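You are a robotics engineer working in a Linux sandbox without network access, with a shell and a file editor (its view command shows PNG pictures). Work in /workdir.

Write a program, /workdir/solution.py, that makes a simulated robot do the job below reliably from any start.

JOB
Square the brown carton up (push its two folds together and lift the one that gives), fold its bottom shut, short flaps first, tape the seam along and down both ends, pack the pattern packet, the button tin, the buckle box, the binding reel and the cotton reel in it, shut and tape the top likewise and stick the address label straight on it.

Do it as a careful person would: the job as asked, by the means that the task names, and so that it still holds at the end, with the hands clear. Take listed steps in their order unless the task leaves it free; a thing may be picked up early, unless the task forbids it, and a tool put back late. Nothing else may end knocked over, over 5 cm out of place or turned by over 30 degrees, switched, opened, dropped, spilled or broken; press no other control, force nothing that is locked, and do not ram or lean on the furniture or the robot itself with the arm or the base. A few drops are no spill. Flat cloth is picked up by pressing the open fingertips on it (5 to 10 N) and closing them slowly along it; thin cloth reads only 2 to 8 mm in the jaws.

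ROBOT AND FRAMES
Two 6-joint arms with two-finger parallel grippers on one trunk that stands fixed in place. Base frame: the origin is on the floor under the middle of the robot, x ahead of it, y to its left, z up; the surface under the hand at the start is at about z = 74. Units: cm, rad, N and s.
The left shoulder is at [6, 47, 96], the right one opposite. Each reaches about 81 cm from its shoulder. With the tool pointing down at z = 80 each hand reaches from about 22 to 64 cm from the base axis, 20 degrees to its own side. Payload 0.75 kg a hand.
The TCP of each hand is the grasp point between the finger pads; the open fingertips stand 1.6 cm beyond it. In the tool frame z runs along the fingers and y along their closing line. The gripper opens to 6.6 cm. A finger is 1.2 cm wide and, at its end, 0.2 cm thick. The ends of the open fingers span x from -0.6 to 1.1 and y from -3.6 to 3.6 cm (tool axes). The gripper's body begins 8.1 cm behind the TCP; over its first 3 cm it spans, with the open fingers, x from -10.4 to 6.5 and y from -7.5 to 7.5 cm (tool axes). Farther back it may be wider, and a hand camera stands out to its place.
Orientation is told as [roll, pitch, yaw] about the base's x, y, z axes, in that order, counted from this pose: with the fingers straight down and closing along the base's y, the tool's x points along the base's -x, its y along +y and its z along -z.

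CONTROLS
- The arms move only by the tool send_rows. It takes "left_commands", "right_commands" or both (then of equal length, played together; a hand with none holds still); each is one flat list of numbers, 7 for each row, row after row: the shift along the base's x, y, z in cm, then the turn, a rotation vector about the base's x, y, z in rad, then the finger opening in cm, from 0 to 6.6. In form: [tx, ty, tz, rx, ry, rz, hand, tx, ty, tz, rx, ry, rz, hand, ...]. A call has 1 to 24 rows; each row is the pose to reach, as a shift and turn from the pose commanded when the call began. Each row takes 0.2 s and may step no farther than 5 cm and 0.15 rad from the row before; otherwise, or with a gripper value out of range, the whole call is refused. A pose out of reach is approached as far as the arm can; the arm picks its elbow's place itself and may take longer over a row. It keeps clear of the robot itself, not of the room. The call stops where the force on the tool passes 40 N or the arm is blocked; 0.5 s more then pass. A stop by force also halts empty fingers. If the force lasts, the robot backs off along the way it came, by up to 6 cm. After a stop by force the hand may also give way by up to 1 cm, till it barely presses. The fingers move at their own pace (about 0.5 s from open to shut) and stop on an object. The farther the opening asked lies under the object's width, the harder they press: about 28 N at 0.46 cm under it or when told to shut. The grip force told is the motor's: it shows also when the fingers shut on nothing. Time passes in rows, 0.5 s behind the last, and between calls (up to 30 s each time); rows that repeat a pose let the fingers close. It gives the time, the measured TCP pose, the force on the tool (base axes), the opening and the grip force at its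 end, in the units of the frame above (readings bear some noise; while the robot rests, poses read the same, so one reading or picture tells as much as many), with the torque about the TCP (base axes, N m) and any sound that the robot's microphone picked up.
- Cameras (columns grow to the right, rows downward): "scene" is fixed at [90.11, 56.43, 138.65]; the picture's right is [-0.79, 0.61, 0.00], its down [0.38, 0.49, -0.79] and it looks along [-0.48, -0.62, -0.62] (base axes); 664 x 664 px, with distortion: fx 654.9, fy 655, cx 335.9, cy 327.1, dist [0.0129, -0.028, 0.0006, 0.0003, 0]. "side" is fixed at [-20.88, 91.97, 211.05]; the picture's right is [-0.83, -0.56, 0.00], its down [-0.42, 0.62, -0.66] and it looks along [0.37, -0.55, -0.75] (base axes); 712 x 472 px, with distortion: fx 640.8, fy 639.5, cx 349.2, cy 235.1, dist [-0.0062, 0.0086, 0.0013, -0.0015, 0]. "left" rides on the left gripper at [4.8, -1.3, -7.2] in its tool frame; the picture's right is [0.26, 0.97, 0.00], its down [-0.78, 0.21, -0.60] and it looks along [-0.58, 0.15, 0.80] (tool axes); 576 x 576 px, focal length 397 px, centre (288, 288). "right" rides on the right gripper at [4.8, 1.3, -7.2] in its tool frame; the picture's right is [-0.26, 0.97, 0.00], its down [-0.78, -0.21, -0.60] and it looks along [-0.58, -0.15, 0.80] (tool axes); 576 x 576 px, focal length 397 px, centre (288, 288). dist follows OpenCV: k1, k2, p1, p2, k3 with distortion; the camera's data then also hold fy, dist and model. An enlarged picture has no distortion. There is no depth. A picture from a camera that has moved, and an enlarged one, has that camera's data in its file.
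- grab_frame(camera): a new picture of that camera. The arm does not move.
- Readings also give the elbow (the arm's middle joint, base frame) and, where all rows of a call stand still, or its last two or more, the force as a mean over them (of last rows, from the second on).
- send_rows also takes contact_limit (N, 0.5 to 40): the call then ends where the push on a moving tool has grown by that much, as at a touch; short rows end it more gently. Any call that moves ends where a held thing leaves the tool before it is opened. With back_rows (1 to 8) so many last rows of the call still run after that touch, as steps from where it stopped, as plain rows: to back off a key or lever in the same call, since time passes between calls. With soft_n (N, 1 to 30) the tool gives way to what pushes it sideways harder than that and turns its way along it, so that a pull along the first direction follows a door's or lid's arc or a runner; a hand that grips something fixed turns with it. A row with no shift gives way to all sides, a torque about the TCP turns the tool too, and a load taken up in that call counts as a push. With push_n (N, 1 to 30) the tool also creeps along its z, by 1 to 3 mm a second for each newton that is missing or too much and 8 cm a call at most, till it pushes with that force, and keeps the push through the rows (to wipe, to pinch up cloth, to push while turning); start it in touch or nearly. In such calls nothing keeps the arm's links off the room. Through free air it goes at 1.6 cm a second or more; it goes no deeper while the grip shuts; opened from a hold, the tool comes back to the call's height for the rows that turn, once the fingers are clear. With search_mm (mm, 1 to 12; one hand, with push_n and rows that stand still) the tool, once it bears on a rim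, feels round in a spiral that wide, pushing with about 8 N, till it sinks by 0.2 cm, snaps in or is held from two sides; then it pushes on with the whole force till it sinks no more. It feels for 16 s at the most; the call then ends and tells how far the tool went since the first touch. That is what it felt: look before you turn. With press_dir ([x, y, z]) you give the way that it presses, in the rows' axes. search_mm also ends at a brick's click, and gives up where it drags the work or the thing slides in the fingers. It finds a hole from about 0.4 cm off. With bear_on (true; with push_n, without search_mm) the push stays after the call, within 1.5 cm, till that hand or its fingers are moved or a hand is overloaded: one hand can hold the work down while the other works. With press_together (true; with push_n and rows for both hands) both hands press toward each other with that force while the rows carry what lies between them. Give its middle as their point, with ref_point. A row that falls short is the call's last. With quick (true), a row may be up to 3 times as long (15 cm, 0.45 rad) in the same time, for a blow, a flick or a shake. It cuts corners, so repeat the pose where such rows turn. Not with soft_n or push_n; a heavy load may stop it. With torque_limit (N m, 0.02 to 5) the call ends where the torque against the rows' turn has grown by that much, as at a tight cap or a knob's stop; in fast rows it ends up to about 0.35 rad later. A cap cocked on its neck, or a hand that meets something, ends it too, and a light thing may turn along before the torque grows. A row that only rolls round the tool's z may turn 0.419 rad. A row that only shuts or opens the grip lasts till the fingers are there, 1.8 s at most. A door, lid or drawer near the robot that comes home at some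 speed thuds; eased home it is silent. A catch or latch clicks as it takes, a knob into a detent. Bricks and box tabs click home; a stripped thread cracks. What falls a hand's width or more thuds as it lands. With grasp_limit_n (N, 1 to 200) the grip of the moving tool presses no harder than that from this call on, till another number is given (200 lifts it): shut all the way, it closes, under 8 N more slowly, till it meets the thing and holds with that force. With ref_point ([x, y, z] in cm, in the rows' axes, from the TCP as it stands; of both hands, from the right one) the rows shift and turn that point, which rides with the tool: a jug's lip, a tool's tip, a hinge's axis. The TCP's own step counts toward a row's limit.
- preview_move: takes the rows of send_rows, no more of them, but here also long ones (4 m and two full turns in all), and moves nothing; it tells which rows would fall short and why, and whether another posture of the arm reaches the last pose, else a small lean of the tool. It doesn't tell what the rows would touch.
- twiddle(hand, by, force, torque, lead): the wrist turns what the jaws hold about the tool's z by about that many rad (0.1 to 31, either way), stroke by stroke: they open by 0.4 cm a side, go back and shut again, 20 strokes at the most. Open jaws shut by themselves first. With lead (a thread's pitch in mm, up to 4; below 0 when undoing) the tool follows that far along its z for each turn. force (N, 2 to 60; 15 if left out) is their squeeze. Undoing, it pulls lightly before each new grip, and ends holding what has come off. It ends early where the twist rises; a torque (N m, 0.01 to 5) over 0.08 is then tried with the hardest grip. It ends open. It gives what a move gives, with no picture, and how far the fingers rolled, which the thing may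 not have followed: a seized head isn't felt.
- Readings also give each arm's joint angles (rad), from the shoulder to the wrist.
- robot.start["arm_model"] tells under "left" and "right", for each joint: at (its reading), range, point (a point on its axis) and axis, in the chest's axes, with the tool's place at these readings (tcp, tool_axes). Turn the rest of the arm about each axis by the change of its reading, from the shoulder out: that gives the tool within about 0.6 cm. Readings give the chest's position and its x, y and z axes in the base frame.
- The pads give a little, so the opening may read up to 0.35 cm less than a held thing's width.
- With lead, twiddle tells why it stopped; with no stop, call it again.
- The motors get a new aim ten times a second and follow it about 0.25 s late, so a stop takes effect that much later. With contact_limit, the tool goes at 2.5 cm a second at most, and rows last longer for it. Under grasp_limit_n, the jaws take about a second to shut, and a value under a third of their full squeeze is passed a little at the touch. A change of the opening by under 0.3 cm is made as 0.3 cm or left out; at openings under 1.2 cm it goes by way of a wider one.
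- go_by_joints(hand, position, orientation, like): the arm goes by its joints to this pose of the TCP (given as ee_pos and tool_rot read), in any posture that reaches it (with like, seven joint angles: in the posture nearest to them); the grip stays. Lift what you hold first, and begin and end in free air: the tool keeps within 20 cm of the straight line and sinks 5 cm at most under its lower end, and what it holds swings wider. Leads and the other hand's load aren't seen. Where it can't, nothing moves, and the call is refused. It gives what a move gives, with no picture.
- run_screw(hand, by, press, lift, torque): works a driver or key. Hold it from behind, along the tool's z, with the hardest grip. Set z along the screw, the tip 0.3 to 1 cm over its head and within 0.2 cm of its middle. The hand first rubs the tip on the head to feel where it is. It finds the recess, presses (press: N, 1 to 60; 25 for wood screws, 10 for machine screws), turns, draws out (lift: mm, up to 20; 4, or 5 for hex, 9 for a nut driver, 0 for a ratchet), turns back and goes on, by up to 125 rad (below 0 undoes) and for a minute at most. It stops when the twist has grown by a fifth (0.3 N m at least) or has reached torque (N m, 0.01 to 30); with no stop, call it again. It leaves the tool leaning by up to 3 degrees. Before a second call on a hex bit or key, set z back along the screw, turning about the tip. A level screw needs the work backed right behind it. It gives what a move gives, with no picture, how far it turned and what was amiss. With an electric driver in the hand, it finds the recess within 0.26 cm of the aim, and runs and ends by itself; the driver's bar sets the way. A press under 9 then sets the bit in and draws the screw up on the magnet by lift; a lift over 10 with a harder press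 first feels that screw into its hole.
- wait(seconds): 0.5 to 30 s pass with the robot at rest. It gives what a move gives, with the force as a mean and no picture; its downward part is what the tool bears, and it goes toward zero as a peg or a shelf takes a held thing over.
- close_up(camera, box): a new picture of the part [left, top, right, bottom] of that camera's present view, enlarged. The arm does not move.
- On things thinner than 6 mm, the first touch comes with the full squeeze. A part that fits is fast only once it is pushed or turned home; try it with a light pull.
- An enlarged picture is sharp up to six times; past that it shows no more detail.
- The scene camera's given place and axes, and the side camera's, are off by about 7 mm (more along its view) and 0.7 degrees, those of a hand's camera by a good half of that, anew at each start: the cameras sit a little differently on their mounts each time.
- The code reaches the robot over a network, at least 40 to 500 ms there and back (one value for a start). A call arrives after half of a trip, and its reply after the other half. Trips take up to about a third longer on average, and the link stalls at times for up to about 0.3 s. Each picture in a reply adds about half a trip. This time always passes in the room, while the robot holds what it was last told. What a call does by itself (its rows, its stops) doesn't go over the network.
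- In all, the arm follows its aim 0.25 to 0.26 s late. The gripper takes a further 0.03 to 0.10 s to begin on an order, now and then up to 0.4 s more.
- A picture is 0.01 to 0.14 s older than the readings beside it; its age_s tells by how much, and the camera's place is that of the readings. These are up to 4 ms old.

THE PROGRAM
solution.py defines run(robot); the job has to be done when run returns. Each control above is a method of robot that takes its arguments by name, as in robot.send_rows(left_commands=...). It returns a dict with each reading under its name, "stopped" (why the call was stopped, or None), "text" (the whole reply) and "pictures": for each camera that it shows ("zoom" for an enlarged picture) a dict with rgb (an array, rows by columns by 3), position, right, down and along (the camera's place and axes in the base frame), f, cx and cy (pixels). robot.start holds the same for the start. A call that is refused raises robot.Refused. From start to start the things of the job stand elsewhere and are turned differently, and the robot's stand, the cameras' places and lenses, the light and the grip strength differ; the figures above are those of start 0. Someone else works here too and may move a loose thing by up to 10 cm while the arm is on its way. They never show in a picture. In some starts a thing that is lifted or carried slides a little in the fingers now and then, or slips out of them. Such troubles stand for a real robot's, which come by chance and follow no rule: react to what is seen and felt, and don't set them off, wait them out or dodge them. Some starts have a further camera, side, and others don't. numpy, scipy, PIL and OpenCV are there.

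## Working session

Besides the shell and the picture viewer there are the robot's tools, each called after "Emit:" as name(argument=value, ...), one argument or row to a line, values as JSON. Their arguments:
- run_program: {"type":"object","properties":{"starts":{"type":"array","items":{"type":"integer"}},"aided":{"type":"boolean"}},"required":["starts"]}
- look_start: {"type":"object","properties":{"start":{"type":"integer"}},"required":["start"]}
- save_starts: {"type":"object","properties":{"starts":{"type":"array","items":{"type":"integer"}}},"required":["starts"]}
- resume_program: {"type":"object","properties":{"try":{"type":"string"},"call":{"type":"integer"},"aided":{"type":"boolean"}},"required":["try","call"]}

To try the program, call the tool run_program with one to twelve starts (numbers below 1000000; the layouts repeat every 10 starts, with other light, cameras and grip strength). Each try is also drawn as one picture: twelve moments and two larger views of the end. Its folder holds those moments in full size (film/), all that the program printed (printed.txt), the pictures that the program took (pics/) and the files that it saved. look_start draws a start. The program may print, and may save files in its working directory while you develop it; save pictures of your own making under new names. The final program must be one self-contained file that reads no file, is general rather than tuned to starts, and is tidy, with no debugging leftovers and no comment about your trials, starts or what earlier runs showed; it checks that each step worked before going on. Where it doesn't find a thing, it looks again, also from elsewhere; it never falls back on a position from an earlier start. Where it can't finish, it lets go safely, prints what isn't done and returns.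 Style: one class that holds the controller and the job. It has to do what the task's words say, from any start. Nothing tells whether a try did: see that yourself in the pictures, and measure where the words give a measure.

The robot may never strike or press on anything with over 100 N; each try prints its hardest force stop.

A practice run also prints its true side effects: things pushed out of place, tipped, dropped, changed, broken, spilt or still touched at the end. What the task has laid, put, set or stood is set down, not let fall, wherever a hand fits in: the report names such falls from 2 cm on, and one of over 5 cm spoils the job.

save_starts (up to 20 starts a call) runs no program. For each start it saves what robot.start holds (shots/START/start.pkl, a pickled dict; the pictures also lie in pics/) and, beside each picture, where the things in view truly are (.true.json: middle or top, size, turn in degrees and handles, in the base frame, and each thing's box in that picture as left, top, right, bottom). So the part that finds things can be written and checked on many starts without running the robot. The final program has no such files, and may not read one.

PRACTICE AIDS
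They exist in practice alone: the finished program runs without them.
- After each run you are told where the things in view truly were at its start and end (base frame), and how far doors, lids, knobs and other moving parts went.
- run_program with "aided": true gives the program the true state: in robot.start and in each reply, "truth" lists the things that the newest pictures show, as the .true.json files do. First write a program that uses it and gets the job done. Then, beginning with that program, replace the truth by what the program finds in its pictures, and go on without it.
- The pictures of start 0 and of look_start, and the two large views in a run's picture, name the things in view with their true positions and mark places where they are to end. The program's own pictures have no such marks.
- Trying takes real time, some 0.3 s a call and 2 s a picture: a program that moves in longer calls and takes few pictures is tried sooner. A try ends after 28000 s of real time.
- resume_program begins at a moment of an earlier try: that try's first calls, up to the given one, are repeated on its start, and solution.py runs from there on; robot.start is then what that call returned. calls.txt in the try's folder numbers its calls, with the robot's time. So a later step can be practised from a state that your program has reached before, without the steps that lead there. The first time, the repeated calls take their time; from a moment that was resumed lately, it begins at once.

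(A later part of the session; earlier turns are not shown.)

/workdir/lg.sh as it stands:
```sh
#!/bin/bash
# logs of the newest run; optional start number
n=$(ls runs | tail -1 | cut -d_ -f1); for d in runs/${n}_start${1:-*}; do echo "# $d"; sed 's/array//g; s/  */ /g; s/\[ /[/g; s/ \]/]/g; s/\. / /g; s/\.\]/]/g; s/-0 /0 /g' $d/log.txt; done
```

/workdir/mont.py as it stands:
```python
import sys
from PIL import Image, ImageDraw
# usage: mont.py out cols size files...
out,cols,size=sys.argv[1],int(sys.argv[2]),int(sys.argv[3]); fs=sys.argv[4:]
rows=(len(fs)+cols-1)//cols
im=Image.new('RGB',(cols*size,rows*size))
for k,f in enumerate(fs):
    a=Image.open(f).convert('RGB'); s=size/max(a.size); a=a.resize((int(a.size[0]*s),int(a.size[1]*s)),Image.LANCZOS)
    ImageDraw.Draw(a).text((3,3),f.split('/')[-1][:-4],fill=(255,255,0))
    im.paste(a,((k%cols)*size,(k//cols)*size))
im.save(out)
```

```bash
cd /workdir; ./lg.sh 140 | cut -c1-200 | sed -n '/^#176/,/^#218/p'; echo; ./lg.sh 140 | grep -v roller | cut -c1-200 | sed -n '/^#528/,$p' | head -30; ls runs/070_start140/pics | sed -n '1,400p' | awk -F_ '$1>=509 && $1<=545' | grep png | tr '\n' ' '
```

```text
#176 left seam -0.00 0.89 strip 0.95 0.65
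#177 roller [-13.3 0 -6.1] miss [0 0 0] F [12 4 -3] TRUE[-13.1 0.3 -6.2] swing[-0.1 0.7 -0.5] lean-10 cant-1,0
#178 roller [-11.4 0.3 -5.8] miss [1.4 -0.1 -0] F [18 3 -2] TRUE[-12.7 0.7 -6.7] swing[-0.2 0.9 4.3] lean-7 cant-1,1
#179 roller [-10.5 0.2 -5.7] miss [2.1 -0.2 -0] F [19 4 -1] TRUE[-12.5 0.3 -6.8] swing[-0.1 0.6 6.3] lean-5 cant-1,2
#180 roller [-10.6 -0.1 -5.7] miss [1.9 -0.2 -0] F [21 2 -1] TRUE[-12.5 0 -6.7] swing[0 0.1 6.3] lean-4 cant-0,2
#181 roller [-10.5 -0.3 -5.1] miss [2.1 0 -0] F [-9 -10 -9] TRUE[-12.6 -0.2 -6.1] swing[0 0.3 6.8] lean-4 cant0,2
#182 roller [-12.3 0.1 -5.9] miss [2.1 -0.1 -0] F [16 7 0] TRUE[-12.7 0.4 -6.6] swing[-0.1 0.8 1.3] lean-8 cant-1,1
#183 roller [-10.4 0 -5.8] miss [2.1 -0.1 -0] F [21 1 -2] TRUE[-12.6 0.2 -7] swing[-0.1 0.5 6.7] lean-4 cant-1,2
#184 roller [-10.3 -0.1 -4.9] miss [2.3 0 -0] F [3 -7 -11] TRUE[-12.7 0 -6.2] swing[-0.1 0.5 7.7] lean-3 cant-0,3
#185 roller [-12.2 0 -6.1] miss [2.3 0 -0] F [16 6 0] TRUE[-12.6 1.1 -7] swing[-0.6 3 1.5] lean-8 cant-3,1
#186 roller [-10.2 0.2 -5.8] miss [2.3 -0.1 -0] F [22 0 -2] TRUE[-12.6 1.1 -7.4] swing[-0.5 2.7 7.1] lean-4 cant-3,3
#187 roller [-9.3 -0.1 -4.7] miss [3.3 -0.1 -0] F [10 -5 -9] TRUE[-12.7 0.6 -6.5] swing[-0.4 2.2 9.8] lean-2 cant-2,2
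#188 roller [-9.3 -0.3 -1.8] miss [3.1 0.1 -0] F [8 -3 -11] rip TRUE[-12.6 0.1 -3.5] swing[-0.2 1.2 9.7] lean-1 cant-1,2
#189 roller [-10.2 0.1 2.1] miss [3.1 0 -0] F [2 -1 -8] TRUE[-12 1.7 0.7] swing[-1 5.1 5.7] lean-1 cant-6,0
#190 left seam -0.20 0.92 strip 1.00 0.71
#191 roller [-9.1 0.6 2.1] miss [0.9 -0.3 -0] F [12 6 8] rip TRUE[-9.5 0.9 1.1] swing[-0.3 1.6 1.5] lean2 cant-4,1
#192 roller [-9.8 0.9 2] miss [0.9 -0.7 1] F [7 3 19] TRUE[-9.4 0.9 1] swing[-0.1 0.7 -0.9] lean1 cant-3,1
#193 roller [-7.2 -0.2 1.9] miss [0.9 -0.6 0.7] F [7 4 14] rip TRUE[-7.3 -0.1 1] swing[-0.1 0.6 0.7] lean10 cant-2,1
#194 roller [-3.4 -0.1 1.9] miss [0.9 -0.6 0.7] F [6 3 14] rip TRUE[-3.4 -0.4 1] swing[0.1 -0.6 0.3] lean12 cant-1,2
#195 left seam -0.10 1.84 strip -0.45 0.90
#200 roller [-2.7 -0.1 1.7] miss [0.9 -0.5 0.6] F [4 3 13] TRUE[-3.1 -0.5 1] swing[0.2 -1.1 1.4] lean15 cant-0,1
#201 roller [3.5 -0.5 0.8] miss [0.9 -0.3 -0.5] F [0 -7 2] rip TRUE[1.7 -0.9 1] swing[0.2 -1.1 6.1] lean37 cant1,2
#202 roller [9.2 -0.1 0.1] miss [0.9 -0.2 -1.2] F [3 -8 6] rip, rip, rip TRUE[7.6 -0.4 1.1] swing[0.2 -1.1 6.8] lean57 cant0,2
#203 roller [15.4 -0.8 -3] miss [0.9 0.2 -2.6] F [3 -14 -6] rip TRUE[16.1 0.3 -4.7] swing[-0.5 2.9 -3.7] lean50 cant-0,-2
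#204 roller [14 0.2 -2.7] miss [0.5 0.1 0.7] F [-1 3 0] TRUE[14.6 1.3 -4.5] swing[-0.5 2.9 -3.7] lean51 cant-1,-2
#205 roller [11.5 0.2 -1.9] miss [-0.9 0 1.8] F [-5 18 -3] TRUE[12.5 1.4 -3.7] swing[-0.5 2.9 -4.3] lean52 cant-1,-1
#206 roller [11.2 0.1 -0.8] miss [-1.3 -0.1 2.1] F [-7 16 -4] rip TRUE[12.5 1.1 -3] swing[-0.4 2.3 -5] lean51 cant-1,-2
#207 roller [11.1 0.1 -2] miss [-1.4 -0.1 2.2] F [-8 16 -4] TRUE[12.5 1.2 -4.1] swing[-0.5 2.7 -5] lean51 cant-1,-2
#208 roller [11.1 0 -4.1] miss [-1.4 -0.1 2.2] F [-6 3 0] rip TRUE[12.5 0.9 -6.1] swing[-0.4 2.2 -5.1] lean51 cant-0,-2
#209 roller [18.1 0 -2.3] miss [-1.4 -0.1 2.2] F [0 1 -9] TRUE[20.1 1.1 -4.1] swing[-0.4 2.2 -5.2] lean35 cant-2,-1
 !! #210 roll:1290 heard:snap
#210 roller [8.4 0 10.2] miss [0 0 0] F [0 1 -8] snap TRUE[9.6 1.3 9] swing[-0.6 3 -2.1] lean23 cant-3,-1
 MOVED #211 brown carton [35.5 -13.5 86.6] [35.8 -12.5 86.6] near19
#218 fit [56.1 -1.8 -0.3] v3 0.13 L37 gun err[-0.9 -0.2 0] tilt 6/4 yaw 0.0

#528 near 0.0 le[-0.6 -0.5 -0.4]F[0 -1 0] re[-0.2 -0.4 -1.9]F[0 0 6] th=87 B[f90 b90] T[f48 b-20 l92 r86] C[37.8 -6.1 79.4] y143
 MOVED #529 pattern packet [35.9 -4.7 75.9] [34.7 -2.7 75.7] near10
 MOVED #529 button tin [39.1 -7.6 78] [37.7 -5.7 77.9] near7
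 MOVED #529 buckle box [33.9 -3.6 78] [32.9 -1.2 77.8] near10
 MOVED #529 cotton reel [43.2 -10.6 77.4] [41.8 -9.4 77.2] near9
#530 off le[0.5 0 0]F[2 -8 -4] re[-1.2 0.6 -1.5]F[-2 2 8] th=87 B[b90 r90] T[f40 b-20 l88 r88] C[36.6 -4.5 79.2] y139
#533 far90 le[2 0.5 2]F[2 4 31] re[-1.4 0.1 -2.6]F[-4 -1 7] th=87 B[b90 r90] T[f65 b-28 l89 r96] C[36.9 -4.5 79.2] y140
 MOVED #535 pattern packet [34.9 -2.8 75.7] [34 -3.6 75.7] near12
 MOVED #535 button tin [37.8 -5.9 77.9] [37 -6.9 77.9] near11
 MOVED #535 buckle box [33 -1.4 77.8] [32.2 -2.2 77.8] near10
 MOVED #535 binding reel [37.2 -5.5 80.2] [36.3 -6.6 80.2] near10
 MOVED #535 cotton reel [42.1 -9.3 77.2] [41.3 -10 77.2] near15
#536 held le[3 1.2 0]F[6 5 21] re[0.1 -0.1 -0.5]F[8 5 0] th=87 B[f90 l90] T[f90 b-20 l90 r90] C[35.9 -5.4 79.2] y140
#538 fit [35.7 -5.9 140.4 87.9 90 90 90 90] v2 0.04 L14 err[-0.2 -0.5 0 0.1 0.5] th=87 B[f90 l90] T[f90 b-20 l90 r90] C[35.9 -5.4 79.2] y140
#541 fit [35.5 -5.8 140.4 84.6 90 90 90 89.9] v3 0.07 L27 err[-0.4 -0.4 0 -0.5 -2.8] th=87 B[f90 l90] T[f90 b-20 l90 r90] C[35.9 -5.3 79.2] y141
== #541 tape the top t1054 real2601
#546 fit [46.7 -40.6 3.1 77.8] v3 0.04 L86 gun err[-0.9 -0.2 -0] tilt 0/0 yaw 2.0
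#551 fit [46.7 -40.6 3.3 77.8] v3 0.05 L66 gun err[-1 -0.2 -0] tilt 0/0 yaw 2.0
#553 gun gap 2.16 q [0.2 0.4 2.6 -3 0.6 -0]
#557 fit [50.5 0.2 0.1] v3 0.15 L27 gun err[-1 -0.4 -0.3] tilt 13/11 yaw 3.0
#562 fit [46.9 0.2 -0.2] v3 0.08 L27 gun err[-0.3 -0.2 1.2] tilt 85/91 yaw 137.0
#565 left seam 3.05 0.00 strip 3.20 0.00
#575 left seam -0.85 0.13 strip 3.15 0.00
 !! #579 roll:1290 heard:snap
#587 TROUBLE in pass 1392, in tape
 whole = self.roll_tape()
 File "solution.py", line 1339, in roll_tape
 raise RuntimeError("the tape does not take on the seam")
RuntimeError: the tape does not take on the seam

509_left.png 512_zoom.png 518_zoom.png 523_zoom.png 524_zoom.png 525_zoom.png 526_zoom.png 528_left.png 529_left.png 533_left.png 536_zoom.png 542_zoom.png 
```

```bash
cd /workdir; for s in 171 172 174 175 177 179 180 150; do ./lg.sh $s | grep -E "^# | 49 le| near | off le|far90| held " | cut -c1-170; ./lg.sh $s | grep -A1 " 49 le" | grep fit | cut -c1-170; done
```

```text
# runs/070_start171
#137 49 le[0.2 0.6 -0.5]F[-3 11 2] re[0.1 -0.2 0]F[3 0 9] th=87 B[f3 b46 l90 r102] C[38.7 -6.1 86.9] y147
#143 near 0.9 le[-0.1 0.4 -0.8]F[1 12 0] re[0.6 -0.7 -0.1]F[-10 -13 0] th=87 B[f21 b47 l89 r89] C[39.1 -6.1 86.6] y151
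#145 near 1.4 le[-0.1 0.3 -0.8]F[1 7 2] re[0.5 -0.6 -0.5]F[-9 -12 3] th=87 B[f59 b47 l89 r89] C[39.1 -6.2 86.7] y151
#147 near 2.0 le[0 0.4 -0.7]F[-2 5 2] re[0.4 -0.3 0.4]F[4 -1 24] th=87 B[f90 b47 l90 r90] C[39.2 -6.1 86.6] y151
#149 off le[0 -0.1 0.1]F[2 -8 -2] re[0.6 -0.2 0.5]F[3 -1 24] th=87 B[f90 b25 l90 r90] C[39.3 -5.9 86.6] y151
#152 far90 le[-0.3 -0.1 -0]F[-4 1 22] re[0.6 -0.1 0.3]F[2 -2 28] th=87 B[f90 b90 l90 r90] C[39.3 -5.8 86.6] y151
#155 held le[-0.9 -0.9 -0.2]F[-4 4 20] re[0 -0.1 -0.2]F[7 4 0] th=87 B[f90 b90 l90 r90] C[38.9 -6.6 86.6] y151
#398 49 le[0.4 1 -0.6]F[-3 10 4] re[-0.1 -0.2 -0.5]F[1 -1 7] th=88 B[r90] T[f46 b-21 l91 r106] C[39.9 -5.4 79.6] y147
#404 near 1.8 le[0.4 0.9 -0.9]F[0 15 2] re[0.4 -0.6 -0.2]F[-11 -12 1] th=88 B[f90 l90] T[f46 b18 l90 r85] C[40.6 -5.2 79.2] y152
#406 near 3.5 le[0.4 0.8 -0.8]F[3 7 2] re[0.2 -0.4 -0.5]F[-8 -9 5] th=89 B[f90 l90] T[f46 b56 l90 r88] C[40.6 -5.2 79.2] y152
#408 near 4.9 le[0.4 0.6 -0.8]F[0 6 0] re[0.1 -0.4 0.4]F[-1 -8 32] th=89 B[b90 l90] T[f46 b90 l90 r90] C[40.4 -5.4 79.2] y152
#410 off le[0.3 0.2 -0.1]F[2 -8 -3] re[0.2 -0.4 0.4]F[-4 -8 30] th=89 B[b90] T[f25 b90 l90 r90] C[40.4 -5.4 79.2] y152
#413 far90 le[0.1 0.3 0.1]F[-5 6 24] re[0.2 -0.4 0.4]F[1 -7 32] th=89 B[b90 l90] T[f90 b90 l90 r90] C[40.4 -5.4 79.2] y152
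#416 held le[0.1 -0.1 -0.2]F[-6 11 23] re[0 -0.1 -0.1]F[9 5 0] th=89 B[f90 l90] T[f90 b90 l90 r90] C[40.5 -5.9 79.2] y151
#140 fit [38.3 -5.9 146.3 92.5 47.9 85 -3 85] v2 0.00 L61 err[-0.3 0.4 -0.1 -0.3 -0.1] th=87 B[b46 l89 r89] C[38.6 -6.3 86.7] y147
#401 fit [39.6 -5.2 146.6 87.8 48.1 85 -22.3 85] v2 0.01 L52 err[-0.4 0.3 -0.2 0.1 0.3] th=88 B[f90 l90] T[f46 b-20 l91 r84] C[39.9 -5.5 79.4] y147
# runs/070_start172
#133 49 le[0 0.3 -0.2]F[-1 7 5] re[0.4 -0.3 -0.1]F[2 0 4] th=88 B[b43 l94 r104] C[37.8 -6.6 87] y149
#139 near 0.3 le[-0.1 0.2 -0.3]F[2 12 2] re[0.1 -0.2 0.1]F[-11 -12 0] th=87 B[f22 b46 l93 r89] C[37.7 -6.7 86.9] y149
#141 near 0.5 le[-0.1 0.2 -0.4]F[1 9 4] re[0.1 -0.1 -0.3]F[-10 -10 3] th=87 B[f56 b46 l93 r89] C[37.7 -6.7 87] y149
#143 near 0.4 le[0 0.3 -0.8]F[0 4 -1] re[0.4 0.1 0.2]F[5 1 19] th=88 B[f90 b48 l92 r90] C[37.8 -6.7 86.7] y149
#145 off le[0 -0.1 -0.2]F[2 -8 -2] re[0.4 0.1 0.1]F[4 0 20] th=87 B[f90 b24 l90 r90] T[f3] C[37.8 -6.7 86.6] y149
#148 far90 le[-0.3 -0.1 0.1]F[-4 3 24] re[0.4 0 0.1]F[2 -1 27] th=87 B[f90 b90 l90 r90] C[37.7 -6.9 86.6] y149
#151 held le[-1 -0.8 -0.1]F[-7 9 21] re[0.1 -0.2 -0.1]F[5 5 0] th=87 B[f90 b90 l90 r90] C[37.3 -7.6 86.6] y149
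#392 49 le[0.1 0.5 -0.3]F[-2 10 6] re[-0.3 -0.1 -0.4]F[0 1 5] th=87 B[r90] T[f45 b-18 l94 r103] C[38.5 -6.2 79.5] y145
#398 near 1.3 le[0.2 0.6 -0.7]F[1 14 4] re[0.4 -0.6 -0]F[-8 -11 1] th=88 B[f90 l90] T[f46 b13 l91 r85] C[39.1 -5.8 79.2] y149
#400 near 2.2 le[0 0.4 -0.7]F[2 7 3] re[0.1 -0.4 -0.2]F[-8 -9 6] th=89 B[f90 l90] T[f48 b49 l91 r88] C[39.1 -5.9 79.4] y150
#402 near 2.5 le[-0.2 0 -0.7]F[-1 0 0] re[0 -0.4 0.2]F[0 -6 27] th=89 B[b90 l90] T[f48 b90 l90 r90] C[38.7 -6.3 79.2] y149
#404 off le[-0.1 0.1 -0]F[2 -7 -3] re[0 -0.3 0.1]F[-2 -6 26] th=89 B[b90] T[f25 b90 l90 r90] C[38.7 -6.2 79.2] y149
#407 far90 le[-0.1 0.1 0.1]F[-7 10 26] re[0 -0.3 0.2]F[-4 -8 27] th=89 B[b90 l90] T[f90 b90 l90 r90] C[38.7 -6.2 79.2] y149
#410 held le[-0.3 -0.2 -0.1]F[-6 13 24] re[-0.1 -0.3 0]F[7 4 -1] th=89 B[f90 l90] T[f90 b90 l90 r90] C[38.7 -6.8 79.2] y148
#136 fit [37.9 -6.7 148.6 95.4 45.1 85 -3.6 86.3] v2 0.06 L40 err[0.3 0.1 -0.4 0.6 2.9] th=88 B[b44 l94 r88] C[37.6 -6.8 87] y148
#395 fit [38.9 -6.1 145.1 88.7 46 85 -19.2 85] v2 0.03 L44 err[0.4 0.1 -0.3 0.4 1.3] th=87 B[f90 l90] T[f45 b-18 l93 r84] C[38.5 -6.2 79.5] y145
# runs/070_start174
#132 49 le[0.1 0.5 -0.5]F[-4 11 3] re[0.2 -0.3 -0.2]F[-3 -2 6] th=87 B[b43 l85 r101] C[38.4 -5.2 86.6] y149
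#138 near 0.3 le[-0.3 0.1 -0.6]F[1 11 0] re[0.7 -0.7 -0.1]F[-8 -14 0] th=88 B[f16 b44 l86 r88] C[38.9 -5.4 86.7] y154
#140 near 0.3 le[-0.4 0.1 -0.6]F[0 6 2] re[0.6 -0.5 -0.2]F[-8 -10 3] th=89 B[f53 b44 l88 r88] C[38.8 -5.6 86.6] y153
#142 near 0.0 le[-0.2 0 -0.6]F[-3 0 2] re[0.7 -0.2 0.2]F[7 -1 20] th=88 B[f90 b44 l90 r90] C[38.9 -5.5 86.6] y153
#144 off le[0 -0.1 0]F[2 -7 -1] re[0.7 -0.2 0.2]F[0 -4 16] th=88 B[f90 b23 l90 r90] C[38.9 -5.4 86.6] y153
#147 far90 le[-0.1 -0.2 0.1]F[-3 1 22] re[0.7 -0.2 0.2]F[2 -5 24] th=88 B[f90 b90 l90 r90] C[38.9 -5.5 86.6] y153
#150 held le[-0.7 -0.7 -0.2]F[-4 6 21] re[0.1 -0.1 -0.2]F[9 6 1] th=88 B[f90 b90 l90 r90] C[38.6 -6.1 86.6] y153
 !! #317 put_in:1521 stopped in row 4 (left hand): the held thing left the tool; the commanded pose is now the 
#415 49 le[0.5 0.9 -0.5]F[-5 11 5] re[0 0.1 -0.5]F[0 -2 8] th=88 B[r90] T[f43 b-18 l92 r104] C[39.5 -4.9 79.4] y147
#421 near 0.9 le[0.2 0.5 -0.6]F[0 14 4] re[0.5 -0.5 -0.3]F[-9 -12 2] th=88 B[f90 l90] T[f45 b19 l88 r85] C[39.9 -5.1 79.2] y151
#423 near 1.9 le[0.2 0.5 -0.7]F[0 12 4] re[0.4 -0.5 -0.4]F[-7 -9 5] th=89 B[f90 l90] T[f45 b54 l88 r88] C[39.9 -5.1 79.2] y151
#425 near 2.5 le[0.2 0.2 -0.7]F[0 0 0] re[0.4 -0.4 0.1]F[0 -6 27] th=89 B[b90 l90] T[f45 b90 l90 r90] C[39.8 -5.2 79.2] y151
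#427 off le[0.3 0.2 -0.1]F[2 -8 -3] re[0.4 -0.4 0.1]F[-2 -7 26] th=89 B[b90] T[f23 b90 l90 r90] C[39.8 -5.1 79.2] y151
#430 far90 le[0.2 0.2 0.1]F[-3 4 22] re[0.4 -0.4 0.2]F[-2 -8 30] th=89 B[b90 l90] T[f90 b90 l90 r90] C[39.8 -5.1 79.2] y151
#433 held le[0.1 -0.1 -0.1]F[-6 11 23] re[0.1 -0.3 -0.5]F[8 6 -2] th=89 B[f90 l90] T[f90 b90 l90 r90] C[39.9 -5.4 79.2] y151
#135 fit [37.9 -5.9 147.5 92 42 85 0.7 86.1] v2 0.00 L58 err[-0.5 -0.5 -0.2 -1.2 -0.6] th=87 B[b43 l86 r89] C[38.4 -5.4 86.8] y149
#418 fit [39.1 -5.5 145.6 87.6 43.3 85 -19.2 85] v2 0.00 L53 err[-0.5 -0.5 -0.2 -1.4 -0.3] th=88 B[f90 l90] T[f44 b-19 l92 r84] C[39.6 -5 79.5] y147
# runs/070_start175
#137 49 le[-0.1 0.4 -0.5]F[-3 9 3] re[0.2 -0.3 -0.3]F[3 2 8] th=87 B[f2 b46 l95 r105] T[f2] C[38.6 -5.4 86.7] y148
#143 near 0.4 le[-0.2 0.3 -0.7]F[1 12 0] re[0.3 -0.4 0]F[-10 -12 0] th=87 B[f19 b47 l89 r89] C[39.1 -5.3 86.6] y151
#145 near 0.7 le[-0.2 0.2 -0.7]F[2 6 3] re[0.3 -0.3 -0.4]F[-8 -10 2] th=87 B[f56 b47 l89 r89] C[38.9 -5.6 86.6] y150
#147 near 0.6 le[-0.2 0.2 -0.7]F[-3 6 2] re[0.3 -0.1 0.2]F[4 0 20] th=87 B[f90 b47 l90 r90] C[39.1 -5.3 86.6] y151
#149 off le[-0.1 0.1 -0.1]F[2 -7 -2] re[0.4 0 0.3]F[2 0 20] th=87 B[f90 b25 l90 r90] C[39.1 -5.3 86.6] y151
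#152 far90 le[-0.2 -0.1 0.2]F[-3 4 21] re[0.4 0.1 0.2]F[6 1 26] th=87 B[f90 b90 l90 r90] C[39 -5.4 86.6] y150
#155 held le[-0.9 -0.8 -0.1]F[-5 6 21] re[0.2 -0.2 -0.3]F[8 5 0] th=87 B[f90 b90 l90 r90] C[38.5 -6.2 86.6] y150
#420 49 le[0.4 0.6 -0.2]F[-3 10 8] re[-0.3 -0.1 -0.5]F[-1 0 4] th=87 B[r90] T[f44 b-18 l94 r106] C[39.1 -5.7 79.7] y145
#426 near 1.2 le[0.1 0.5 -0.6]F[2 6 2] re[0.5 -0.9 -0.2]F[-8 -11 0] th=88 B[f90 l90] T[f44 b13 l91 r85] C[39.7 -5.6 79.3] y152
#428 near 2.0 le[0 0.4 -0.6]F[2 5 2] re[0.3 -0.5 -0.1]F[-7 -8 7] th=89 B[f90 l90] T[f47 b49 l90 r88] C[39.8 -5.6 79.3] y152
#430 near 2.5 le[0 0.2 -0.8]F[0 -3 1] re[0.1 -0.2 0.2]F[-4 -5 24] th=89 B[b90 l90] T[f48 b90 l90 r90] C[39.5 -5.8 79.2] y152
#432 off le[0.2 0.2 -0.1]F[3 -7 -4] re[0.2 -0.2 0.2]F[-1 -3 23] th=89 B[b90] T[f24 b90 l90 r90] C[39.4 -5.8 79.2] y151
#435 far90 le[-0.2 0.2 0.2]F[-5 9 24] re[0.2 -0.3 0.2]F[-3 -6 26] th=89 B[b90 l90] T[f90 b90 l90 r90] C[39.4 -5.8 79.2] y152
#438 held le[-0.2 -0.2 -0]F[-6 11 26] re[0.1 -0.1 -0.2]F[8 4 -1] th=89 B[f90 l90] T[f90 b90 l90 r90] C[39.5 -6.2 79.2] y151
#140 fit [38.7 -5.5 146.7 93.2 47.4 85 -2.8 85] v2 0.01 L78 err[0.1 -0.1 -0.2 -0.4 0.6] th=87 B[b46 l89 r89] C[38.6 -5.5 86.8] y147
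#423 fit [39.5 -6.3 144.3 87.6 46.6 85 -22.9 85] v2 0.01 L29 err[0.4 -0.7 -0.4 -1.1 0.2] th=87 B[f90 l90] T[f44 b-18 l94 r84] C[39.1 -5.7 79.7] y145
# runs/070_start177
#140 49 le[-0.1 0.3 -0.5]F[-4 10 4] re[0.2 -0.2 -0.3]F[-4 -3 5] th=87 B[f2 b47 l92 r104] C[38.4 -5.9 86.9] y149
#146 near 0.0 le[-0.1 0.3 -0.6]F[1 12 2] re[0.8 -0.3 0.1]F[-8 -13 1] th=87 B[f21 b49 l92 r89] C[38.9 -5.9 86.6] y153
#148 near 0.0 le[-0.2 0.1 -0.7]F[2 6 3] re[0.6 -0.3 -0.2]F[-7 -10 4] th=87 B[f55 b49 l92 r89] C[38.8 -6 86.6] y153
#150 near 0.0 le[-0.2 0.1 -0.7]F[0 4 1] re[0.6 -0.2 0.2]F[-3 -5 16] th=87 B[f90 b49 l90 r90] C[38.8 -6.1 86.6] y153
#152 off le[0 0 -0.1]F[1 -9 -2] re[0.7 -0.1 0.2]F[5 1 18] th=87 B[f90 b26 l90 r90] C[38.9 -6 86.6] y153
#155 far90 le[-0.3 -0.3 0.2]F[-4 0 23] re[0.7 -0.2 0.2]F[-2 -6 24] th=87 B[f90 b90 l90 r90] C[38.8 -6 86.6] y153
#158 held le[-0.9 -0.8 0]F[-5 8 22] re[0.4 -0.1 -0.2]F[6 4 0] th=87 B[f90 b90 l90 r90] C[38.5 -6.7 86.6] y153
#401 49 le[0.2 0.9 -0.6]F[-3 10 5] re[0 -0.4 -0.3]F[-4 -2 6] th=87 B[r90] T[f47 b-15 l92 r103] C[39.7 -5.2 79.3] y147
#407 near 1.6 le[0.2 0.8 -0.6]F[1 12 3] re[0.4 -0.6 -0.2]F[-10 -13 1] th=88 B[f90 l90] T[f48 b18 l90 r85] C[40.2 -5.2 79.2] y150
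#409 near 2.9 le[0.3 0.8 -0.7]F[2 8 3] re[0.4 -0.4 -0.4]F[-8 -9 5] th=89 B[f90 l90] T[f49 b54 l90 r88] C[40.2 -5.2 79.2] y150
#411 near 3.9 le[0 0.5 -0.7]F[0 3 3] re[0.2 -0.4 0.2]F[-4 -8 27] th=89 B[b90 l90] T[f49 b90 l90 r90] C[40 -5.5 79.2] y150
#413 off le[0 0.2 -0]F[2 -7 -3] re[0.3 -0.4 0.2]F[-1 -7 27] th=89 B[b90] T[f26 b90 l90 r90] C[40 -5.4 79.2] y150
#416 far90 le[-0.1 0.2 0.1]F[-7 9 26] re[0.3 -0.4 0.2]F[1 -5 30] th=89 B[b90 l90] T[f90 b90 l90 r90] C[40 -5.4 79.2] y150
#419 held le[-0.2 -0.1 -0.1]F[-7 15 26] re[0.1 -0.3 -0.2]F[8 6 -2] th=89 B[f90 l90] T[f90 b90 l90 r90] C[40 -5.7 79.2] y150
#143 fit [38.3 -6 147.7 91.6 45.3 85 -2.9 85] v2 0.02 L52 err[-0.1 0.1 -0.1 -1 -1] th=87 B[b47 l92 r89] C[38.4 -6.1 86.7] y149
#404 fit [39.6 -5.4 146.1 87 46.4 85 -18.2 85] v2 0.02 L36 err[-0.1 0.1 -0.1 0.3 -0.4] th=87 B[f90 l90] T[f48 b-15 l91 r84] C[39.6 -5.5 79.3] y146
# runs/070_start179
#175 49 le[-0.1 0.3 -0.4]F[-3 8 4] re[0 -0.4 -0.4]F[2 1 7] th=87 B[f3 b43 l95 r108] C[38.9 -6 86.9] y147
#181 near 0.7 le[-0.1 0.3 -0.6]F[0 12 1] re[0.4 -0.6 0.2]F[-8 -11 3] th=87 B[f18 b45 l92 r89] C[39.4 -5.9 86.7] y150
#183 near 0.8 le[-0.3 0 -0.7]F[0 6 2] re[0.1 -0.3 -0.3]F[-6 -9 3] th=87 B[f56 b45 l92 r89] C[39.2 -6.2 86.6] y150
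#185 near 0.6 le[-0.2 0.1 -0.7]F[-2 9 2] re[0.3 -0.1 0.2]F[3 -1 20] th=88 B[f90 b46 l91 r90] C[39.4 -6 86.6] y151
#187 off le[0.3 0.2 -0.1]F[3 -7 -2] re[0.3 -0.1 0.3]F[2 -1 21] th=87 B[f90 b24 l90 r90] T[f2] C[39.4 -5.9 86.6] y151
#190 far90 le[0.2 0.2 0.2]F[1 -2 22] re[0.4 -0.1 0.3]F[8 3 29] th=87 B[f90 b90 l90 r90] T[f2] C[39.3 -5.9 86.6] y150
#193 held le[-0.6 -0.7 -0.1]F[-4 8 21] re[0.4 -0.1 -0.2]F[8 5 1] th=87 B[f90 b90 l90 r90] T[f9] C[38.9 -6.7 86.6] y151
#446 49 le[0.4 0.6 0]F[-2 11 8] re[-0.4 -0.1 -0.5]F[1 1 4] th=87 B[r90] T[f41 b-18 l94 r106] C[39.6 -5.3 79.7] y146
#452 near 1.1 le[0.2 0.5 -0.6]F[2 9 1] re[0.7 -0.8 -0.1]F[-8 -12 2] th=88 B[f90 l90] T[f42 b15 l90 r84] C[40.6 -4.9 79.2] y154
#454 near 2.0 le[0.2 0.4 -0.5]F[1 8 3] re[0.4 -0.3 -0.1]F[-5 -8 7] th=89 B[f90 l90] T[f43 b50 l90 r88] C[40.6 -4.9 79.4] y155
#456 near 2.4 le[0 0.2 -0.6]F[0 1 0] re[0.1 -0.2 0.2]F[2 -2 24] th=89 B[b90 l90] T[f43 b90 l90 r90] C[40.3 -5.2 79.2] y154
#458 off le[0.6 0.2 -0.1]F[2 -7 -3] re[0.1 -0.1 0.3]F[0 -3 23] th=89 B[f90 b90] T[f17 b90 l90 r90] C[40.3 -5.1 79.2] y154
#461 far90 le[0.5 0.4 0.2]F[-2 2 21] re[0.1 -0.1 0.2]F[-3 -8 28] th=89 B[b90 l90] T[f90 b90 l90 r90] C[40.3 -5.1 79.2] y154
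#464 held le[0.2 0 -0.1]F[-5 12 25] re[-0.2 0.1 -0.5]F[8 4 -3] th=89 B[f90 l90] T[f90 b90 l90 r90] C[40.3 -5.4 79.2] y154
#178 fit [39 -6 145.9 100.2 47.6 85 -3.3 90.8] v2 0.03 L49 err[0 0.1 -0.1 -1.1 7.6] th=87 B[b43 l92 r89] C[39 -6.1 86.7] y147
#449 fit [39.3 -5 145.8 91.7 52.5 85 -24 85] v2 0.05 L50 err[-0.3 0.3 -0.4 0 4.3] th=87 B[f90 l90] T[f42 b-18 l93 r84] C[39.6 -5.3 79.7] y146
# runs/070_start180
#134 49 le[0.1 0.5 -0.5]F[-3 11 4] re[0.2 -0.2 -0.2]F[4 2 10] th=87 B[f3 b48 l91 r103] C[37.6 -6 86.7] y147
#140 near 0.5 le[0 0.2 -0.6]F[1 13 4] re[0.6 -0.5 -0.3]F[-10 -12 0] th=87 B[f21 b50 l91 r89] C[38.1 -6 86.6] y150
#142 near 0.8 le[0 0.2 -0.6]F[1 15 1] re[0.6 -0.4 -0.9]F[-10 -11 3] th=87 B[f61 b50 l91 r89] C[38.1 -6 86.6] y150
#144 near 1.4 le[0.2 0.5 -0.5]F[0 6 2] re[0.7 -0.2 0.4]F[2 -5 24] th=87 B[f90 b50 l90 r90] C[38.2 -5.9 86.6] y150
#146 off le[0 -0.1 -0.1]F[2 -8 -1] re[0.8 -0.1 0.4]F[0 -4 22] th=87 B[f90 b26 l90 r90] T[f-2] C[38.3 -5.7 86.6] y150
#149 far90 le[-0.2 -0.2 0.3]F[-5 3 26] re[0.8 -0.1 0.3]F[3 -4 30] th=87 B[f90 b90 l90 r90] C[38.3 -5.7 86.6] y150
#152 held le[-0.9 -1.1 0.2]F[-6 7 22] re[0.1 -0.2 -0.4]F[8 5 1] th=87 B[f90 b90 l90 r90] C[37.8 -6.5 86.6] y150
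#492 49 le[0.2 0.6 -0.5]F[-3 9 5] re[0.2 0.2 -0.3]F[0 0 5] th=87 B[r90] T[f48 b-17 l90 r102] C[39.1 -5.8 79.2] y148
#498 near 1.3 le[0.4 0.7 -0.6]F[1 11 2] re[0.5 -0.4 -0.3]F[-11 -14 0] th=88 B[f90 l90] T[f49 b21 l90 r86] C[39.5 -5.5 79.1] y151
#500 near 2.3 le[0.3 0.6 -0.5]F[2 8 2] re[0.4 -0.3 -0.6]F[-9 -12 5] th=89 B[f90 l90] T[f49 b57 l90 r88] C[39.6 -5.3 79.2] y152
#502 near 3.5 le[0.4 0.6 -0.5]F[0 2 1] re[0.4 -0.3 0.3]F[-1 -6 26] th=89 B[b90 l90] T[f49 b90 l90 r90] C[39.5 -5.4 79.2] y152
#504 off le[0.2 0.1 -0.1]F[3 -7 -2] re[0.5 -0.3 0.4]F[-1 -6 26] th=89 B[b90] T[f26 b90 l90 r90] C[39.6 -5.4 79.2] y152
#507 far90 le[0 0.2 0.4]F[-5 9 25] re[0.5 -0.3 0.3]F[-4 -10 28] th=89 B[b90 l90] T[f90 b90 l90 r90] C[39.6 -5.2 79.2] y152
#510 held le[-0.1 -0.1 0.1]F[-7 15 27] re[0.3 0.2 -0.1]F[9 6 -2] th=89 B[b90 l90] T[f90 b90 l90 r90] C[39.6 -5.7 79.2] y151
#137 fit [37.6 -6.6 146.3 92.1 47 76.3 3.2 85] v2 0.00 L49 err[0 -0.4 -0.2 -0.6 -0.4] th=88 B[b48 l91 r89] C[37.6 -6.2 86.9] y147
#495 fit [39.2 -6.1 148.1 87.2 51.9 85 -16 85] v2 0.01 L53 err[0.1 -0.3 0 -0.1 -0.2] th=87 B[f90 l90] T[f48 b-17 l90 r85] C[39.1 -5.8 79.2] y148
# runs/070_start150
#139 49 le[0.1 0.4 -0.5]F[-3 10 3] re[0.1 -0.5 -0.4]F[-1 -2 5] th=87 B[b46 l88 r100] C[38.1 -5.3 86.8] y149
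#145 near 0.5 le[0 0.2 -0.7]F[1 14 1] re[0.3 -0.4 -0.2]F[-10 -13 -1] th=87 B[f18 b48 l89 r89] C[38.5 -5.3 86.7] y153
#147 near 0.7 le[-0.1 0.1 -0.7]F[1 9 1] re[0.2 -0.3 -0.6]F[-7 -9 5] th=87 B[f54 b48 l89 r89] C[38.4 -5.4 86.7] y153
#149 near 0.8 le[0 0.1 -0.7]F[-1 4 -1] re[0.3 -0.1 0]F[4 -1 20] th=88 B[f90 b48 l90 r90] T[f2] C[38.3 -5.5 86.6] y152
#151 off le[0 -0.1 -0.1]F[2 -8 -1] re[0.3 0 0]F[-2 -3 18] th=87 B[f90 b25 l90 r90] C[38.4 -5.5 86.6] y152
#154 far90 le[-0.2 -0.1 0.1]F[-4 6 22] re[0.3 -0.1 -0.1]F[2 -2 26] th=87 B[f90 b90 l90 r90] T[f2] C[38.4 -5.5 86.6] y153
#157 held le[-0.6 -0.8 -0.1]F[-8 11 24] re[0 0 0.2]F[6 3 -1] th=87 B[f90 b90 l90 r90] C[38.1 -6.1 86.6] y153
#142 fit [37.8 -5.8 148.4 94.3 47.3 87.3 -1.7 85] v2 0.00 L67 err[-0.3 -0.3 -0.1 -0.7 1.8] th=88 B[b47 l89 r89] C[38.1 -5.4 86.7] y149
```

```bash
cd /workdir; ls runs/070_start140/pics | grep -E "^5[0-4]" | tr '\n' ' '; ls runs/070_start140/ | grep -E "fit_05" | tr '\n' ' '; d=runs/070_start140/pics; python3 mont.py v/m.png 3 520 $d/518_zoom.png $d/523_zoom.png $d/524_zoom.png $d/525_zoom.png $d/526_zoom.png $d/536_zoom.png
```

```text
500_zoom.json 500_zoom.png 501_zoom.json 501_zoom.png 502_zoom.json 502_zoom.png 503_zoom.json 503_zoom.png 505_left.json 505_left.png 506_left.json 506_left.png 509_left.json 509_left.png 512_zoom.json 512_zoom.png 518_zoom.json 518_zoom.png 523_zoom.json 523_zoom.png 524_zoom.json 524_zoom.png 525_zoom.json 525_zoom.png 526_zoom.json 526_zoom.png 528_left.json 528_left.png 529_left.json 529_left.png 533_left.json 533_left.png 536_zoom.json 536_zoom.png 542_zoom.json 542_zoom.png 546_zoom.json 546_zoom.png 547_zoom.json 547_zoom.png fit_0505.jpg fit_0513.jpg fit_0521.jpg fit_0538.jpg fit_0541.jpg fit_0546.jpg fit_0551.jpg fit_0557.jpg fit_0562.jpg fit_0593.jpg 
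```

View /workdir/v/m.png

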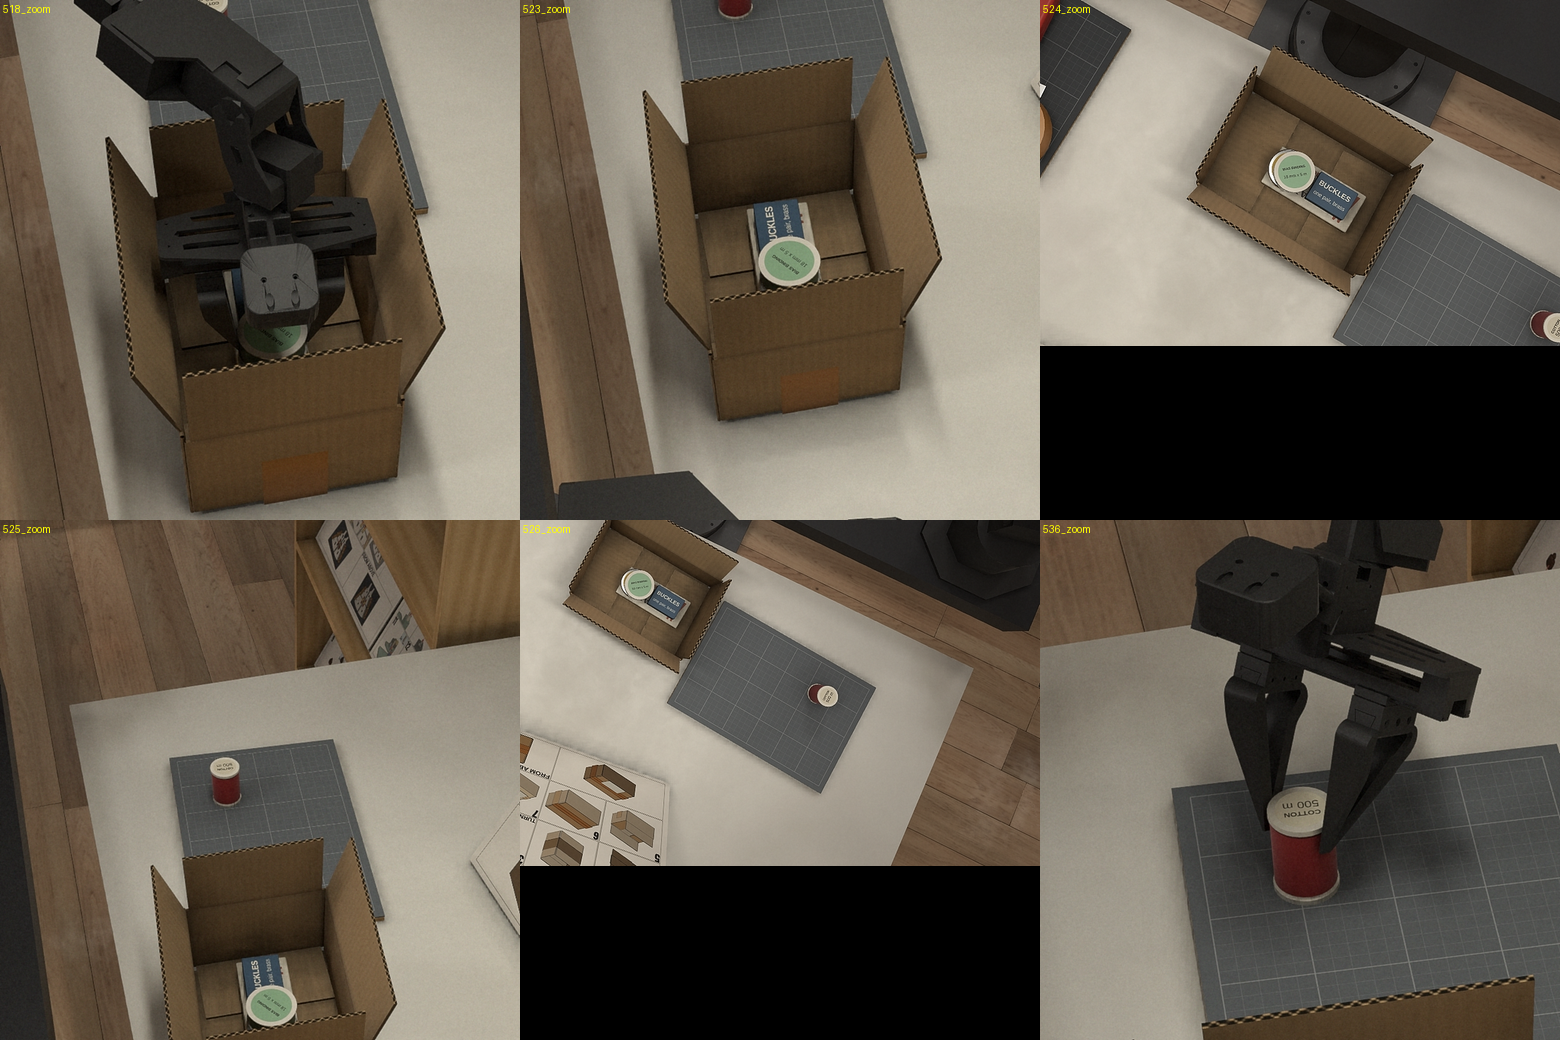

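```bash
cd /workdir; d=runs/070_start140/pics; ls $d | grep -E "^5[6-9].*png|^60.*png" | tr '\n' ' '; python3 mont.py v/m.png 4 400 $(ls $d/*.png | awk -F/ '{n=substr($NF,1,3)+0; if(n>=574&&n<=600)print}' | head -12)
```

```text
565_zoom.png 566_zoom.png 571_zoom.png 573_zoom.png 574_zoom.png 578_zoom.png 580_zoom.png 582_zoom.png 584_zoom.png 587_zoom.png 590_zoom.png 591_zoom.png 592_zoom.png 594_right.png 598_right.png 599_zoom.png 600_zoom.png 603_right.png 604_zoom.png 605_zoom.png 
```

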